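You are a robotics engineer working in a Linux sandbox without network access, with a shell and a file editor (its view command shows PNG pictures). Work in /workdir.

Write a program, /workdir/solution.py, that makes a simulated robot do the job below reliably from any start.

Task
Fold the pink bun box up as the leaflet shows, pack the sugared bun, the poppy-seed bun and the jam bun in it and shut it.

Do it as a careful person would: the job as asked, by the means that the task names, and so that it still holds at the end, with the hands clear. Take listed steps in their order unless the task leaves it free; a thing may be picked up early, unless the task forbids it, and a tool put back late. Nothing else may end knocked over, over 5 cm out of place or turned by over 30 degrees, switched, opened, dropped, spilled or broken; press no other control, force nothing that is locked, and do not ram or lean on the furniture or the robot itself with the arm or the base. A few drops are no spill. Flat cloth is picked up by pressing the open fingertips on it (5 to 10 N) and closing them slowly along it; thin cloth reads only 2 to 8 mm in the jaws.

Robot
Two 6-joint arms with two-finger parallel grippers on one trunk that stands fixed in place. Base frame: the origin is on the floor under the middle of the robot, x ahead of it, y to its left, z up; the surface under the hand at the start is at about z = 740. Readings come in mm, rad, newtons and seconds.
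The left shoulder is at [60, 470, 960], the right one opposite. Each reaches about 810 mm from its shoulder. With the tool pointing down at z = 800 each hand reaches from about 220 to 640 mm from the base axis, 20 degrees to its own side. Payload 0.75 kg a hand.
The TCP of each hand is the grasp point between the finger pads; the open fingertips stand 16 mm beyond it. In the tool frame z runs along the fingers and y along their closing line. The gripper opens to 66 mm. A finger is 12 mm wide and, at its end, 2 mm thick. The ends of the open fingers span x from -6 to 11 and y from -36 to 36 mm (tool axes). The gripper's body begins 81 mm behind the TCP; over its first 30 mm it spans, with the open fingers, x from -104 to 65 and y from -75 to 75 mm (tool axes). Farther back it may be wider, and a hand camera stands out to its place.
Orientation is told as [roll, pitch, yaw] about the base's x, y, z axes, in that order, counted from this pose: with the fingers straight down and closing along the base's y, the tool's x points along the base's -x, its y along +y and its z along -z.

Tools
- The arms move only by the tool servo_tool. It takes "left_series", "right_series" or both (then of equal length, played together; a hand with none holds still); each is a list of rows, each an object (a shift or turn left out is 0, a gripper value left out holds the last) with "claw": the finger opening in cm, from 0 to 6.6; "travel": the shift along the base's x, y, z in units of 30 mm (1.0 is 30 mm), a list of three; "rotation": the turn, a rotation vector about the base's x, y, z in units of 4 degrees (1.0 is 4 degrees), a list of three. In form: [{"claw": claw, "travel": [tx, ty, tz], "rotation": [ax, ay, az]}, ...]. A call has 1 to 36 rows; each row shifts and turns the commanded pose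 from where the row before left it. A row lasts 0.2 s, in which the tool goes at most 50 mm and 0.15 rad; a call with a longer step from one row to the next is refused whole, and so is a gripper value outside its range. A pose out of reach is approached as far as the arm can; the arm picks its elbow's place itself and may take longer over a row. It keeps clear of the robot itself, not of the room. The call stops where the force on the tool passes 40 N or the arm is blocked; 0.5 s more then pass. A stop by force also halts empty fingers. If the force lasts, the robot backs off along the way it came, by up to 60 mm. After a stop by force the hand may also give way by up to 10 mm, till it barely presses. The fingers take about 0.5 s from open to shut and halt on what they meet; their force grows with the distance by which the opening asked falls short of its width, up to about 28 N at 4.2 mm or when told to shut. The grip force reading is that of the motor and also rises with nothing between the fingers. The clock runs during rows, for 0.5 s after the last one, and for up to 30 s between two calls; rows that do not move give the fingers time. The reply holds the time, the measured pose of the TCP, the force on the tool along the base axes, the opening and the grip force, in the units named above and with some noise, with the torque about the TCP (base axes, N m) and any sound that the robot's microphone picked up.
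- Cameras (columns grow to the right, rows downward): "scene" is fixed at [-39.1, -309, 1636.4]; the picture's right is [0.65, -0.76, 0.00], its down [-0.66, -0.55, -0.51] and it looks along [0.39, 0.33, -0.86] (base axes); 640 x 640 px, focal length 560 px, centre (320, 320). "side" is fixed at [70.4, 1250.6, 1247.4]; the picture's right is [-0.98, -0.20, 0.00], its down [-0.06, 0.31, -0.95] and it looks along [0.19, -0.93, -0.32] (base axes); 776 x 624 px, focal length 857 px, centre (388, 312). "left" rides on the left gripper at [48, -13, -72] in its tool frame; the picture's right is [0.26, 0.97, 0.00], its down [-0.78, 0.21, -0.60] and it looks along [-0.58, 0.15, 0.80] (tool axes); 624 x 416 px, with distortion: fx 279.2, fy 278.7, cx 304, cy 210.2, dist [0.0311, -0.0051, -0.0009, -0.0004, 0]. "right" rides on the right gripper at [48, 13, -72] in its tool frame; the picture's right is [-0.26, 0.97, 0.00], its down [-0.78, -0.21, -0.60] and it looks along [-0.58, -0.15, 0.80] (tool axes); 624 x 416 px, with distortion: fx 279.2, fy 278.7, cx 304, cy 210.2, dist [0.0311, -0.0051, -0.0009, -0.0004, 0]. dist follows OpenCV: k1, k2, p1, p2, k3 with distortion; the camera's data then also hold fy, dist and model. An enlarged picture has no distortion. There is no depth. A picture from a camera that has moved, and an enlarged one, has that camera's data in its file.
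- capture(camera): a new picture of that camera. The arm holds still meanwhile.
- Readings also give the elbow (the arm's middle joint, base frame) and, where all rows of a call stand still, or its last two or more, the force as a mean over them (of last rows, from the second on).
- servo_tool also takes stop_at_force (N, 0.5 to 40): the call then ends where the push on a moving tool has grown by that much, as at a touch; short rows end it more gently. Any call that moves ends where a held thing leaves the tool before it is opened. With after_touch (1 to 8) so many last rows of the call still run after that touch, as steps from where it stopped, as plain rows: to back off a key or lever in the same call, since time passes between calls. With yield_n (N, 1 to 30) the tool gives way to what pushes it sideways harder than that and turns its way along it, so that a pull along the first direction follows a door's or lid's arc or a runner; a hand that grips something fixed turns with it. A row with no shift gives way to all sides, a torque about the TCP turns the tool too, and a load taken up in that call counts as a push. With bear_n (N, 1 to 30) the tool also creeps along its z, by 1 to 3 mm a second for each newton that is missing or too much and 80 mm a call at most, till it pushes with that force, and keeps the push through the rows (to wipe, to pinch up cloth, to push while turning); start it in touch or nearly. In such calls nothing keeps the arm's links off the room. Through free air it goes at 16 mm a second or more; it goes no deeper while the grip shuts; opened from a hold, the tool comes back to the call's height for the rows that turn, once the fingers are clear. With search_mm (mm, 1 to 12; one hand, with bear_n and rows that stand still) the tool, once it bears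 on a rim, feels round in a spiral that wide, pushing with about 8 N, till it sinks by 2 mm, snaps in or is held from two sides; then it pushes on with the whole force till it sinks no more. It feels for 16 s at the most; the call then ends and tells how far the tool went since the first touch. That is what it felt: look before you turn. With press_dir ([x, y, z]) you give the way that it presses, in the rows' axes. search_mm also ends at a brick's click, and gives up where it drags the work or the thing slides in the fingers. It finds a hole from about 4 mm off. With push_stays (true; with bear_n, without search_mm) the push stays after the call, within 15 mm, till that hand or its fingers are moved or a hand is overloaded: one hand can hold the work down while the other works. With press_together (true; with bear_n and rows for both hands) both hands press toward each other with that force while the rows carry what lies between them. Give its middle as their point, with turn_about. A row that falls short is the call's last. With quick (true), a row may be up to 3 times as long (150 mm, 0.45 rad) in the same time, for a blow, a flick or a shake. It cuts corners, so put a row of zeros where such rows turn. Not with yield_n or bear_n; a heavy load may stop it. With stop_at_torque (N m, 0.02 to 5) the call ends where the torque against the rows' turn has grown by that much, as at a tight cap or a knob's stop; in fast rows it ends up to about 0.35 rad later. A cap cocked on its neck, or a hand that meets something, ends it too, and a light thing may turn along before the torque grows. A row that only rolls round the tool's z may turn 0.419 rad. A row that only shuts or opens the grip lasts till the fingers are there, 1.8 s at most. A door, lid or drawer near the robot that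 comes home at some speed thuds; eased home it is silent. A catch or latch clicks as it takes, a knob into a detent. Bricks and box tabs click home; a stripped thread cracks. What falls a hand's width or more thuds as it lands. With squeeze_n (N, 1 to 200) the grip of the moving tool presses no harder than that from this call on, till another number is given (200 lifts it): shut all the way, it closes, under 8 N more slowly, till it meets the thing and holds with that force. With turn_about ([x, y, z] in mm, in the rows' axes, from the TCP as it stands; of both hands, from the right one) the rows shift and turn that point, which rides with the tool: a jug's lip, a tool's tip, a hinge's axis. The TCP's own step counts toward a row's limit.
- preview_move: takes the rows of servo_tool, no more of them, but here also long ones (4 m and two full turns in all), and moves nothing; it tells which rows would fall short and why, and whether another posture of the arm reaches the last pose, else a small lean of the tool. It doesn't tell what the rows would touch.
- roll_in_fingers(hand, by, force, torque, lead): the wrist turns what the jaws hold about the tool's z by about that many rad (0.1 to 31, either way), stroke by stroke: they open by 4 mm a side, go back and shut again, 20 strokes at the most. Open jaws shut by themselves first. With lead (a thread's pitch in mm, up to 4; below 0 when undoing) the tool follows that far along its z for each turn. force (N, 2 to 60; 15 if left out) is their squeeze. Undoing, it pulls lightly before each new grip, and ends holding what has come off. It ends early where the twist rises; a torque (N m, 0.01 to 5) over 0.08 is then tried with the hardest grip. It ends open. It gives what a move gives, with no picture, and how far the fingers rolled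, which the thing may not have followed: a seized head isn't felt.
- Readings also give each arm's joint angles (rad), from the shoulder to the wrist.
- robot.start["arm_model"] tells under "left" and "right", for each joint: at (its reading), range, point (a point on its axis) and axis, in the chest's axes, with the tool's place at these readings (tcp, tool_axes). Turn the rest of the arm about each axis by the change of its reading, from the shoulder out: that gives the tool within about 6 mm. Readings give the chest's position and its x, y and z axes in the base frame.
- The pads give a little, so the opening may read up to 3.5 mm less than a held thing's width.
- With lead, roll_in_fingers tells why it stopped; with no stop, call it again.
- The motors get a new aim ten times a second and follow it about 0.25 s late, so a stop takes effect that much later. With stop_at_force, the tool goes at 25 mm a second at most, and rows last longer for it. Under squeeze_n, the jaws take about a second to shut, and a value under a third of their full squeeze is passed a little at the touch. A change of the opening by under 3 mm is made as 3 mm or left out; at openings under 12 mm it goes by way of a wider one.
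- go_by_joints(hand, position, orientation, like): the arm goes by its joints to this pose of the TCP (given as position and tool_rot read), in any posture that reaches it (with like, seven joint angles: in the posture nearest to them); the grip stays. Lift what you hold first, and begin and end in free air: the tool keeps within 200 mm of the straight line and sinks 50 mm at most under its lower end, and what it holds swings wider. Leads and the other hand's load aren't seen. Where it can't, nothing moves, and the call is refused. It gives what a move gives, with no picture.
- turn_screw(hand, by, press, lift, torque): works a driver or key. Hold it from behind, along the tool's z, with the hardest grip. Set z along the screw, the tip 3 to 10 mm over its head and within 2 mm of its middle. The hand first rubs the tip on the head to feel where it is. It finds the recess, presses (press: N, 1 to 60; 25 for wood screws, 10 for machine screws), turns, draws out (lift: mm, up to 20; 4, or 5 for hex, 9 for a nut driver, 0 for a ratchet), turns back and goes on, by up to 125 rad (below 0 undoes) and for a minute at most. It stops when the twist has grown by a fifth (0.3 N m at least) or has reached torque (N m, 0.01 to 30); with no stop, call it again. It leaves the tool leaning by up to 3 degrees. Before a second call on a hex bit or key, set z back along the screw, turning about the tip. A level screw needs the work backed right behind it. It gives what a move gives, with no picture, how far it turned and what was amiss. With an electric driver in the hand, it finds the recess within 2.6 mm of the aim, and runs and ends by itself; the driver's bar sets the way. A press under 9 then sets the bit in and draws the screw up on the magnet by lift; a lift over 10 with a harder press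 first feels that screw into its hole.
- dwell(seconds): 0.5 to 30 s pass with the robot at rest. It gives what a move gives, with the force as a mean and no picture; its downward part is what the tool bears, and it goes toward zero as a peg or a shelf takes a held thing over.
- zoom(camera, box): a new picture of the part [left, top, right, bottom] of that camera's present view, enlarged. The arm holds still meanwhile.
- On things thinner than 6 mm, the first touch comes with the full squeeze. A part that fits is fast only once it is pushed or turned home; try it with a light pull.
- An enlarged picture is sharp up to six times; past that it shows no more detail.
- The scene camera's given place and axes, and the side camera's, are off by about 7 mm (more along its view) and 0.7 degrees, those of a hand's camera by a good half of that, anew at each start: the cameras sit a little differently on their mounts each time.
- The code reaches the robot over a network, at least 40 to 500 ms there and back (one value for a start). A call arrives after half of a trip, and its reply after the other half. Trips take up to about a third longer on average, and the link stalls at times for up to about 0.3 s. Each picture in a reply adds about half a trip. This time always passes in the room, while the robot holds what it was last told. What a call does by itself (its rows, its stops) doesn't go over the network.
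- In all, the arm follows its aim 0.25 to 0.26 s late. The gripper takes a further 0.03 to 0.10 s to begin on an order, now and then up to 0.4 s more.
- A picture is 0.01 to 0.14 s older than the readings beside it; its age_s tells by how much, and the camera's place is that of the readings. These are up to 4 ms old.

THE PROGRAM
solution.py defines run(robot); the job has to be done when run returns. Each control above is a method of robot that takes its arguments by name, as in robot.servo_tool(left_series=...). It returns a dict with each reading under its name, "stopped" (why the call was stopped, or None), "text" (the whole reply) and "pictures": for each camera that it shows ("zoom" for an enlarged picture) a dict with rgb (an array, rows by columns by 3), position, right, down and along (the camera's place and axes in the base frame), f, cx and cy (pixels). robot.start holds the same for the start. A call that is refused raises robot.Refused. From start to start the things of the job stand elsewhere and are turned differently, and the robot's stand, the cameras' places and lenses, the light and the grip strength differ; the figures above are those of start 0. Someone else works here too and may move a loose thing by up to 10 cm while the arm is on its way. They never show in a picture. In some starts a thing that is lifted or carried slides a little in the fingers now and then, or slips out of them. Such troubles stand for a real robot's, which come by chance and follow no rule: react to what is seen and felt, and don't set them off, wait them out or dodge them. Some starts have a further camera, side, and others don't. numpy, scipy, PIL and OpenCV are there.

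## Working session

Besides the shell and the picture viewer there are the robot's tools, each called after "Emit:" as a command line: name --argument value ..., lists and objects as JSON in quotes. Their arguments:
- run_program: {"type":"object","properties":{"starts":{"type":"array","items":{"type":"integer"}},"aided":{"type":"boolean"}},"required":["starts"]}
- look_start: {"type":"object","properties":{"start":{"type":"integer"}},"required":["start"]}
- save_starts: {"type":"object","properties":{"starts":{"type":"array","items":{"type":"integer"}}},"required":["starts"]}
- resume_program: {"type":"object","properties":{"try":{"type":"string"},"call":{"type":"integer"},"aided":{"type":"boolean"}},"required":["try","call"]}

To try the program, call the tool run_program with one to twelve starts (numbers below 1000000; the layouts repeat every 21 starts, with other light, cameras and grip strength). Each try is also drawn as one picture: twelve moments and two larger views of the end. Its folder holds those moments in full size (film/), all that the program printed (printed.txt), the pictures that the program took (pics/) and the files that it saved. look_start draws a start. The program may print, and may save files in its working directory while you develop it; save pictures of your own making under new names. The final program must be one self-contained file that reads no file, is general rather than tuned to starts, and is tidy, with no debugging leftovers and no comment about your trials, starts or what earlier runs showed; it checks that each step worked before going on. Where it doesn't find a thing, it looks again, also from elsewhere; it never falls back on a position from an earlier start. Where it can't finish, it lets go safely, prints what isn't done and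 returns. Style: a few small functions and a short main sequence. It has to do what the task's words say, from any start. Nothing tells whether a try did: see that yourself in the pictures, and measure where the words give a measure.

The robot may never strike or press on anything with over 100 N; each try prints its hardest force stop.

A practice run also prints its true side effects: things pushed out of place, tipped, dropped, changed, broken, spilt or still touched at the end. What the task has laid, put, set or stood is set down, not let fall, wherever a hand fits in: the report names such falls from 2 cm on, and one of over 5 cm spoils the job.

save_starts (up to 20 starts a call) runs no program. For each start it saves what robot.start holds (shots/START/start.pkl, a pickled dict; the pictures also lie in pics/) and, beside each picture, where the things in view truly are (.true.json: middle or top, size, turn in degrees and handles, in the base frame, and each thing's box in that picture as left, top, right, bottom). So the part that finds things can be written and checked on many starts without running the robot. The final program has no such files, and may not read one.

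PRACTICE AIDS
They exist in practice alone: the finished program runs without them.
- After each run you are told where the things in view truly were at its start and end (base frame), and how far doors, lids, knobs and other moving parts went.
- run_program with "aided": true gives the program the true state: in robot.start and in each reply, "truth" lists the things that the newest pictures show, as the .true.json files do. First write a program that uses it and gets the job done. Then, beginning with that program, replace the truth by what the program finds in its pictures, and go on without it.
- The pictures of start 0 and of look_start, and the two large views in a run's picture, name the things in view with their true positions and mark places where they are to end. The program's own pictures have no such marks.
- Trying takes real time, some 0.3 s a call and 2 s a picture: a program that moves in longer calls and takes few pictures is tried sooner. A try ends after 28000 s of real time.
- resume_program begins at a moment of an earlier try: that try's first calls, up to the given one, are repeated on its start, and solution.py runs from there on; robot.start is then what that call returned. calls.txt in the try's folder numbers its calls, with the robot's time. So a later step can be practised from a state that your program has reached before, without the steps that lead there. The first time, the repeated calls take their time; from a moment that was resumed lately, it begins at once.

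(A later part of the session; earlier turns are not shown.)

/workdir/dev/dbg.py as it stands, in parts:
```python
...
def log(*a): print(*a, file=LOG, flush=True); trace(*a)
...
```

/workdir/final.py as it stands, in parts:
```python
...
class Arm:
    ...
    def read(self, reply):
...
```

```bash
cd /workdir; cat lg.sh; W=170 ./lg.sh 104; cat runs/102_start192/log.txt | cut -c1-170 | head -50
```

```text
#!/bin/bash
# lg.sh [runnumber]: logs of all starts of a run; only the last OK line of each streak
r=${1:-$(ls runs | sort | tail -1 | cut -c1-3)}
for d in runs/${r}*; do echo "## $d"; sed -E 's/ +/ /g; s/\.([] ])/\1/g; s/\[ /[/g; s/-0([] ])/0\1/g' $d/log.txt | grep -v "${X:-zzzz}" | awk -v all=${A:-0} '/^OK/&&!all{l=$0;next}{if(l)print l;l="";print}END{if(l)print l}' | cut -c1-${W:-190}; done
## runs/104_start199
 TEXT 949.5 heard: click, click
OK 8 c=545 t=1097 [342 49 741] 0 t0 front?=91 back?=86 lbe?=89 lfe?=90 rbe?=90 rfe?=90 ro?=90 rt?=93 ri?=87 | err[5 -2 0] 
OK 0 c=44 t=60 [382. 265. 741.] 3 t0  | err[-5.  1. -1.]  [353. 210.   0.] [338.  66.   0.]
  STOP 253 row 4 (left hand): the held thing left the tool; the commanded pose is now the  [-2.  2. -0.] [ 1. -1. -0.]
OK 1 c=264 t=447 [360. 203. 741.] -1 t0 front?=16 lbe?=21 rbe?=26 ri?=16 | err[-6.  1. -0.] 
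OK 2 c=293 t=510 [361. 204. 741.] -1 t0 front?=89 lbe?=21 lfe?=-13 rbe?=26 rfe?=-13 ri?=16 | err[-6. -1. -0.] 
OK 3 c=328 t=572 [363. 206. 741.] -1 t0 front?=89 lbe?=92 lfe?=-13 rbe?=25 rfe?=-13 ri?=16 | err[-8. -2. -1.] 
OK 4 c=359 t=631 [364. 205. 741.] -1 t0 front?=89 lbe?=92 lfe?=-12 rbe?=92 rfe?=-12 ri?=16 | err[-7.  2. -1.] 
OK 5 c=399 t=694 [364. 206. 741.] -1 t0 front?=89 lbe?=92 lfe?=-12 rbe?=92 rfe?=87 ri?=16 | err[-4.  2.  1.] 
  MOVED 414 sugared bun [379. -98. 762.] [380. -94. 762.]
  MOVED 414 poppy-seed bun [ 460. -124.  762.] [ 461. -121.  762.]
  MOVED 414 bun platter [ 460. -124.  745.] [ 461. -121.  745.]
  MOVED 419 sugared bun [381. -93. 762.] [382. -86. 762.]
  MOVED 419 poppy-seed bun [ 461. -121.  762.] [ 462. -116.  762.]
OK 6 c=452 t=791 [368. 206. 741.] 0 t0 front?=89 lbe?=92 lfe?=-12 rbe?=92 rfe?=87 ro?=36 rt?=11 ri?=92 | err[-6.  3. -0.] 
  TEXT 884.6 heard: click, click
  MOVED 511 bun platter [ 461. -121.  745.] [ 462. -116.  745.]
OK 7 c=518 t=917 [374. 203. 741.] -2 t0 front?=88 back?=85 lbe?=89 lfe?=-12 rbe?=89 rfe?=90 ro?=90 rt?=93 ri?=87 | err[-5.  2. -0.] 
   526 look<locate<approach<take_wall left False 29 / 29 s1 err[-5.  2. -0.] 
  MOVED 533 sugared bun [382. -86. 762.] [381. -98. 762.]
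  MOVED 533 poppy-seed bun [ 462. -116.  762.] [ 462. -124.  762.]
  MOVED 533 jam bun [ 541. -147.  762.] [ 543. -150.  762.]
  MOVED 533 bun platter [ 462. -116.  745.] [ 462. -124.  745.]
OK 8 c=574 t=1011 [342.  64. 741.] 0 t0 front?=91 back?=86 lbe?=89 lfe?=89 rbe?=90 rfe?=90 ro?=90 rt?=92 ri?=88 | err[-3.  1. -0.] 
OK 9 c=641 t=1142 [343.  63. 741.] 0 t0 front?=91 back?=86 lbe?=89 lfe?=89 lo?=37 lt?=10 li?=92 rbe?=90 rfe?=90 ro?=90 rt?=92 ri?=88 | err[-8. -1. -0.] 
  TEXT 1214.2 heard: click, click
OK 10 c=694 t=1244 [344.  63. 741.] 2 t0 front?=90 back?=89 lbe?=90 lfe?=90 lo?=90 lt?=89 li?=90 rbe?=90 rfe?=90 ro?=90 rt?=92 ri?=88 | err[-3.  3. -1.] 
   704 look<locate<approach<take_wall left False 27 / 30 s0 err[-3.  3. -1.] 
   bun sugared [ 381. -103.  762.] coarse [-8.  2.  0.] fine [-4.  2.  0.] inbox [  45. -298.   22.]
   740 look<locate<approach<take_wall left False 29 / 32 s1 err[-3.  2. -0.] 
   bun sugared [356. 124. 754.] coarse [-4. -0. -0.] fine [-5.  2. -0.] inbox [19. 56. 14.]
OK 11 c=775 t=1381 [342.  63. 741.] 0 t0 front?=90 back?=89 lbe?=90 lfe?=90 lo?=90 lt?=89 li?=92 rbe?=90 rfe?=90 ro?=90 rt?=91 ri?=88 | err[-5.  5.  0.] 
   bun poppy-seed [ 462. -128.  762.] coarse [-6.  3.  0.] fine [-4.  3.  0.] inbox [ 125. -325.   22.]
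   bun poppy-seed [355.   7. 754.] coarse [-3.  3. -0.] fine [-6.  4. -0.] inbox [ 18. -59.  14.]
OK 12 c=851 t=1510 [343.  63. 741.] 0 t0 front?=90 back?=90 lbe?=90 lfe?=90 lo?=90 lt?=88 li?=92 rbe?=90 rfe?=90 ro?=90 rt?=91 ri?=88 | err[-5.  3. -0.] 
   bun jam [ 544. -152.  762.] coarse [-8.  3.  0.] fine [-6.  3.  0.] inbox [ 208. -217.   22.]
   868 look<locate<deliver<pack_bun right False 25 / 41 s0 err[-5.  3. -0.] 
   bun jam [340.  64. 754.] coarse [-5.  2. -0.] fine [-7.  2. -0.] inbox [ 2. -2. 14.]
OK 13 c=885 t=1569 [343.  63. 741.] 0 t0 front?=90 back?=90 lbe?=90 lfe?=90 lo?=90 lt?=88 li?=92 rbe?=90 rfe?=90 ro?=90 rt?=91 ri?=88 | err[-5.  3. -0.] 
   930 look<locate<approach<lead_tuck_in left False 24 / 48 s4 err[-5. -6. -2.] 
OK 14 c=969 t=1726 [348.  78. 741.] -5 t0 front?=89 back?=91 lid?=91 tuck?=88 lw?=97 lbe?=90 lfe?=90 lo?=90 lt?=87 li?=92 rw?=103 rbe?=90 rfe?=90 ro?=90 rt?=91 ri?=89 | e
```

```bash
cd /workdir; grep -h "STOP.*right hand.*held thing" runs/*/trace.txt | wc -l; grep "was moved\|not in the\|thud" runs/*/log.txt | cut -c1-200; python3 - <<'EOF'
import glob,re,numpy as np
for f in sorted(glob.glob('/workdir/runs/*/log.txt')):
    for l in open(f):
        if 'MOVED' in l:
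            v=[np.array(x.split(),float) for x in re.findall(r'\[([^\]]*)\]',l)]
            if np.linalg.norm(v[0]-v[1])>15: print(f[14:30],l.strip())
EOF
ls runs | tail -5; ls runs/103_start193
```

```text
0
runs/091_start10/log.txt:  TROUBLE 640 pack_bun the sugared bun was moved | [343.  43. 741.] -2 t0 front?=91 back?=89 lbe?=90 lfe?=90 lo?=90 lt?=87 li?=92 rbe=90 rfe=90 ro=90 rt=89 ri=92
runs/091_start10/log.txt:  TROUBLE 687 pack_bun the sugared bun was moved | [342.  46. 741.] 0 t0 front?=91 back?=89 lbe?=90 lfe?=90 lo?=90 lt?=86 li?=94 rbe=90 rfe=90 ro=90 rt=89 ri=92
runs/091_start10/log.txt:  TROUBLE 707 pack_bun the sugared bun was moved | [342.  46. 741.] 0 t0 front?=91 back?=89 lbe?=90 lfe?=90 lo?=90 lt?=86 li?=94 rbe=90 rfe=90 ro=90 rt=89 ri=92
runs/091_start10/log.txt:  TROUBLE 729 pack_bun the sugared bun was moved | [342.  46. 741.] 0 t0 front?=91 back?=89 lbe?=90 lfe?=90 lo?=90 lt?=86 li?=94 rbe=90 rfe=90 ro=90 rt=89 ri=92
runs/091_start10/log.txt:  TROUBLE 748 pack_bun the sugared bun was moved | [342.  46. 741.] 0 t0 front?=91 back?=89 lbe?=90 lfe?=90 lo?=90 lt?=86 li?=94 rbe=90 rfe=90 ro=90 rt=89 ri=92
runs/091_start11/log.txt:  TROUBLE 425 locate<approach<drag the box was moved | [379. 273. 741.] -8 t0 front=87 lbe=93 lfe=-12 rbe=94 rfe=88 ro=22 rt=9 ri=93
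runs/091_start11/log.txt:  TROUBLE 452 locate<approach<drag the box was moved | [385. 298. 741.] -10 t0 front=87 lbe=93 lfe=-12 rbe=94 rfe=88 ro=9 rt=11 ri=119
runs/091_start11/log.txt:  TROUBLE 767 pack_bun the sugared bun was moved | [345. 184. 741.] 0 t0 front?=90 back=89 lbe?=90 lfe?=90 lo?=90 lt?=87 li?=93 rbe=90 rfe=90 ro=90 rt=95 ri=85
runs/091_start11/log.txt:  TROUBLE 792 pack_bun the sugared bun was moved | [345. 184. 741.] 0 t0 front?=90 back=89 lbe?=90 lfe?=90 lo?=90 lt?=87 li?=93 rbe=90 rfe=90 ro=90 rt=95 ri=85
runs/091_start11/log.txt:  TROUBLE 817 pack_bun the sugared bun was moved | [345. 184. 741.] 0 t0 front?=90 back=89 lbe?=90 lfe?=90 lo?=90 lt?=87 li?=93 rbe=90 rfe=90 ro=90 rt=95 ri=85
runs/091_start11/log.txt:  TROUBLE 842 pack_bun the sugared bun was moved | [345. 184. 741.] 0 t0 front?=90 back=89 lbe?=90 lfe?=90 lo?=90 lt?=87 li?=93 rbe=90 rfe=90 ro=90 rt=95 ri=85
runs/091_start19/log.txt:  TROUBLE 606 pack_bun the sugared bun was moved | [352.  54. 741.] 1 t0 front?=90 back?=89 lbe?=90 lfe?=90 lo?=90 lt?=89 li?=91 rbe=90 rfe=90 ro=90 rt=93 ri=87
runs/091_start19/log.txt:  TROUBLE 627 pack_bun the sugared bun was moved | [352.  54. 741.] 1 t0 front?=90 back?=89 lbe?=90 lfe?=90 lo?=90 lt?=89 li?=91 rbe=90 rfe=90 ro=90 rt=93 ri=87
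runs/091_start19/log.txt:  TROUBLE 650 pack_bun the sugared bun was moved | [352.  54. 741.] 1 t0 front?=90 back?=89 lbe?=90 lfe?=90 lo?=90 lt?=89 li?=91 rbe=90 rfe=90 ro=90 rt=93 ri=87
runs/091_start19/log.txt:  TROUBLE 670 pack_bun the sugared bun was moved | [352.  54. 741.] 1 t0 front?=90 back?=89 lbe?=90 lfe?=90 lo?=90 lt?=89 li?=91 rbe=90 rfe=90 ro=90 rt=93 ri=87
runs/091_start19/log.txt:  TROUBLE 688 pack_bun the sugared bun was moved | [352.  54. 741.] 1 t0 front?=90 back?=89 lbe?=90 lfe?=90 lo?=90 lt?=89 li?=91 rbe=90 rfe=90 ro=90 rt=93 ri=87
runs/091_start3/log.txt:  TROUBLE 843 pack_bun the sugared bun was moved | [351. 175. 741.] 0 t0 front?=90 back?=89 lbe?=90 lfe=90 lo?=90 lt=88 li?=92 rbe=90 rfe=90 ro=90 rt=89 ri=91
runs/091_start3/log.txt:  TROUBLE 862 pack_bun the sugared bun was moved | [351. 175. 741.] 0 t0 front?=90 back?=89 lbe?=90 lfe=90 lo?=90 lt=88 li?=92 rbe=90 rfe=90 ro=90 rt=89 ri=91
runs/091_start3/log.txt:  TROUBLE 883 pack_bun the sugared bun was moved | [351. 175. 741.] 0 t0 front?=90 back?=89 lbe?=90 lfe=90 lo?=90 lt=88 li?=92 rbe=90 rfe=90 ro=90 rt=89 ri=91
runs/091_start3/log.txt:  TROUBLE 903 pack_bun the sugared bun was moved | [351. 175. 741.] 0 t0 front?=90 back?=89 lbe?=90 lfe=90 lo?=90 lt=88 li?=92 rbe=90 rfe=90 ro=90 rt=89 ri=91
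runs/091_start3/log.txt:  TROUBLE 922 pack_bun the sugared bun was moved | [351. 175. 741.] 0 t0 front?=90 back?=89 lbe?=90 lfe=90 lo?=90 lt=88 li?=92 rbe=90 rfe=90 ro=90 rt=89 ri=91
runs/092_start109/log.txt:  TROUBLE 63 locate<drag<arrange the box was moved | [374. 167. 741.] -19 t0 
runs/093_start133/log.txt:  TROUBLE 58 locate<drag<arrange the box was moved | [367. 155. 741.] -19 t0 
runs/093_start133/log.txt:  TROUBLE 96 locate<drag<arrange the box was moved | [372. 164. 741.] -19 t0 
runs/093_start133/log.txt:  TROUBLE 130 locate<drag<arrange the box was moved | [375. 168. 741.] -19 t0 
runs/093_start133/log.txt:  TROUBLE 170 locate<drag<arrange the box was moved | [378. 172. 741.] -19 t0 
runs/093_start133/log.txt:  TROUBLE 203 locate<drag<arrange the box was moved | [379. 175. 741.] -19 t0 
runs/093_start140/log.txt:  TROUBLE 652 pack_bun the poppy-seed bun was moved | [342.  46. 741.] -3 t0 front?=91 back?=89 lbe?=90 lfe?=90 lo?=90 lt?=86 li?=93 rbe=90 rfe=90 ro=90 rt=87 ri=93
runs/103_start193/log.txt:  TROUBLE 72 locate<drag<arrange the box was moved | [367. 167. 741.] -17 t0 
093_start129/log MOVED 485 sugared bun [383. -88. 762.] [ 381. -114.  762.]
093_start129/log MOVED 485 poppy-seed bun [ 462. -118.  762.] [ 463. -134.  762.]
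093_start129/log MOVED 485 bun platter [ 462. -118.  745.] [ 463. -134.  745.]
093_start133/log MOVED 54 sugared bun [ 400. -179.  763.] [452. -42. 764.]
093_start133/log MOVED 54 poppy-seed bun [ 482. -204.  763.] [ 512. -101.  763.]
093_start133/log MOVED 54 jam bun [ 563. -228.  763.] [ 573. -160.  763.]
093_start133/log MOVED 62 bun platter [ 482. -203.  746.] [ 512. -102.  746.]
103_start202
103_start204
103_start206
103_start207
104_start199
calls.txt
ck_0.pkl
ck_1.pkl
ck_10.pkl
ck_11.pkl
ck_12.pkl
ck_13.pkl
ck_14.pkl
ck_2.pkl
ck_3.pkl
ck_4.pkl
ck_5.pkl
ck_6.pkl
ck_7.pkl
ck_8.pkl
ck_9.pkl
d01_locate.pkl
d02_review.pkl
film
film.png
log.txt
pics
printed.txt
solution.py
trace.txt
v01_71left.png
v02_72scene.png
v03_trouble.png
v04_842right.png
v05_884left.png
```

```bash
cd /workdir; ./mk.sh ''; cp final.py solution.py; python3 -m pyflakes solution.py 2>&1 | head; awk '{ if (length($0) > 130) print FILENAME": "FNR": "length($0) }' solution.py | wc -l;  awk '{ if (length($0) > 120) c++ } END {print c}' solution.py; python3 - <<'EOF'
import ast,re,collections
src=open('/workdir/solution.py').read()
t=ast.parse(src)
names=set()
for n in ast.walk(t):
    if isinstance(n,(ast.FunctionDef,ast.ClassDef)): names.add(n.name)
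for n in t.body:
    if isinstance(n,ast.Assign):
        for x in ast.walk(n):
            if isinstance(x,ast.Name) and isinstance(x.ctx,ast.Store): names.add(x.id)
for n in ast.walk(t):
    if isinstance(n,ast.Attribute) and isinstance(n.ctx,ast.Store): names.add(n.attr)
for k in sorted(names):
    if len(re.findall(r'\b'+k+r'\b',src))<2: print('unused',k)
print(max((n.end_lineno-n.lineno,n.name) for n in ast.walk(t) if isinstance(n,ast.FunctionDef)))
EOF
head -20 solution.py; cat mk.sh
```

```text
python3.13: No module named pyflakes
6
33
unused run
(36, 'drag')
import gc
from functools import partial
from itertools import product

import cv2
import numpy as np
from scipy.ndimage import map_coordinates
from scipy.optimize import differential_evolution
from scipy.spatial.transform import Rotation

# Lengths are in mm, forces in N; angles are in degrees except for joints and rotation vectors.

TABLE = 740.0
UP = np.array([0.0, 0.0, 1.0])
DOWNWARD = np.diag([-1.0, 1.0, -1.0])


class Trouble(Exception):
    """A step cannot be done or did not work."""

#!/bin/bash
# mk.sh 'python lines' [run-folder step]
cat dev/core.py dev/eye.py dev/bun.py dev/rig.py dev/ops.py dev/lid.py dev/main.py > final.py
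cat final.py dev/dbg.py > solution.py; echo -e "$1" >> solution.py
if [ -n "$2" ]; then python3 - "$2" "$3" <<'P'
import sys,base64,glob,pickle
d=glob.glob(f'runs/{sys.argv[1]}')[0];b=open(f'{d}/ck_{sys.argv[2]}.pkl','rb').read()
open('solution.py','a').write(f"\nRESUME = {base64.b64encode(b)!r}\n")
print(d,'call',pickle.loads(b)['calls'])
P
fi
python3 -m py_compile solution.py
```

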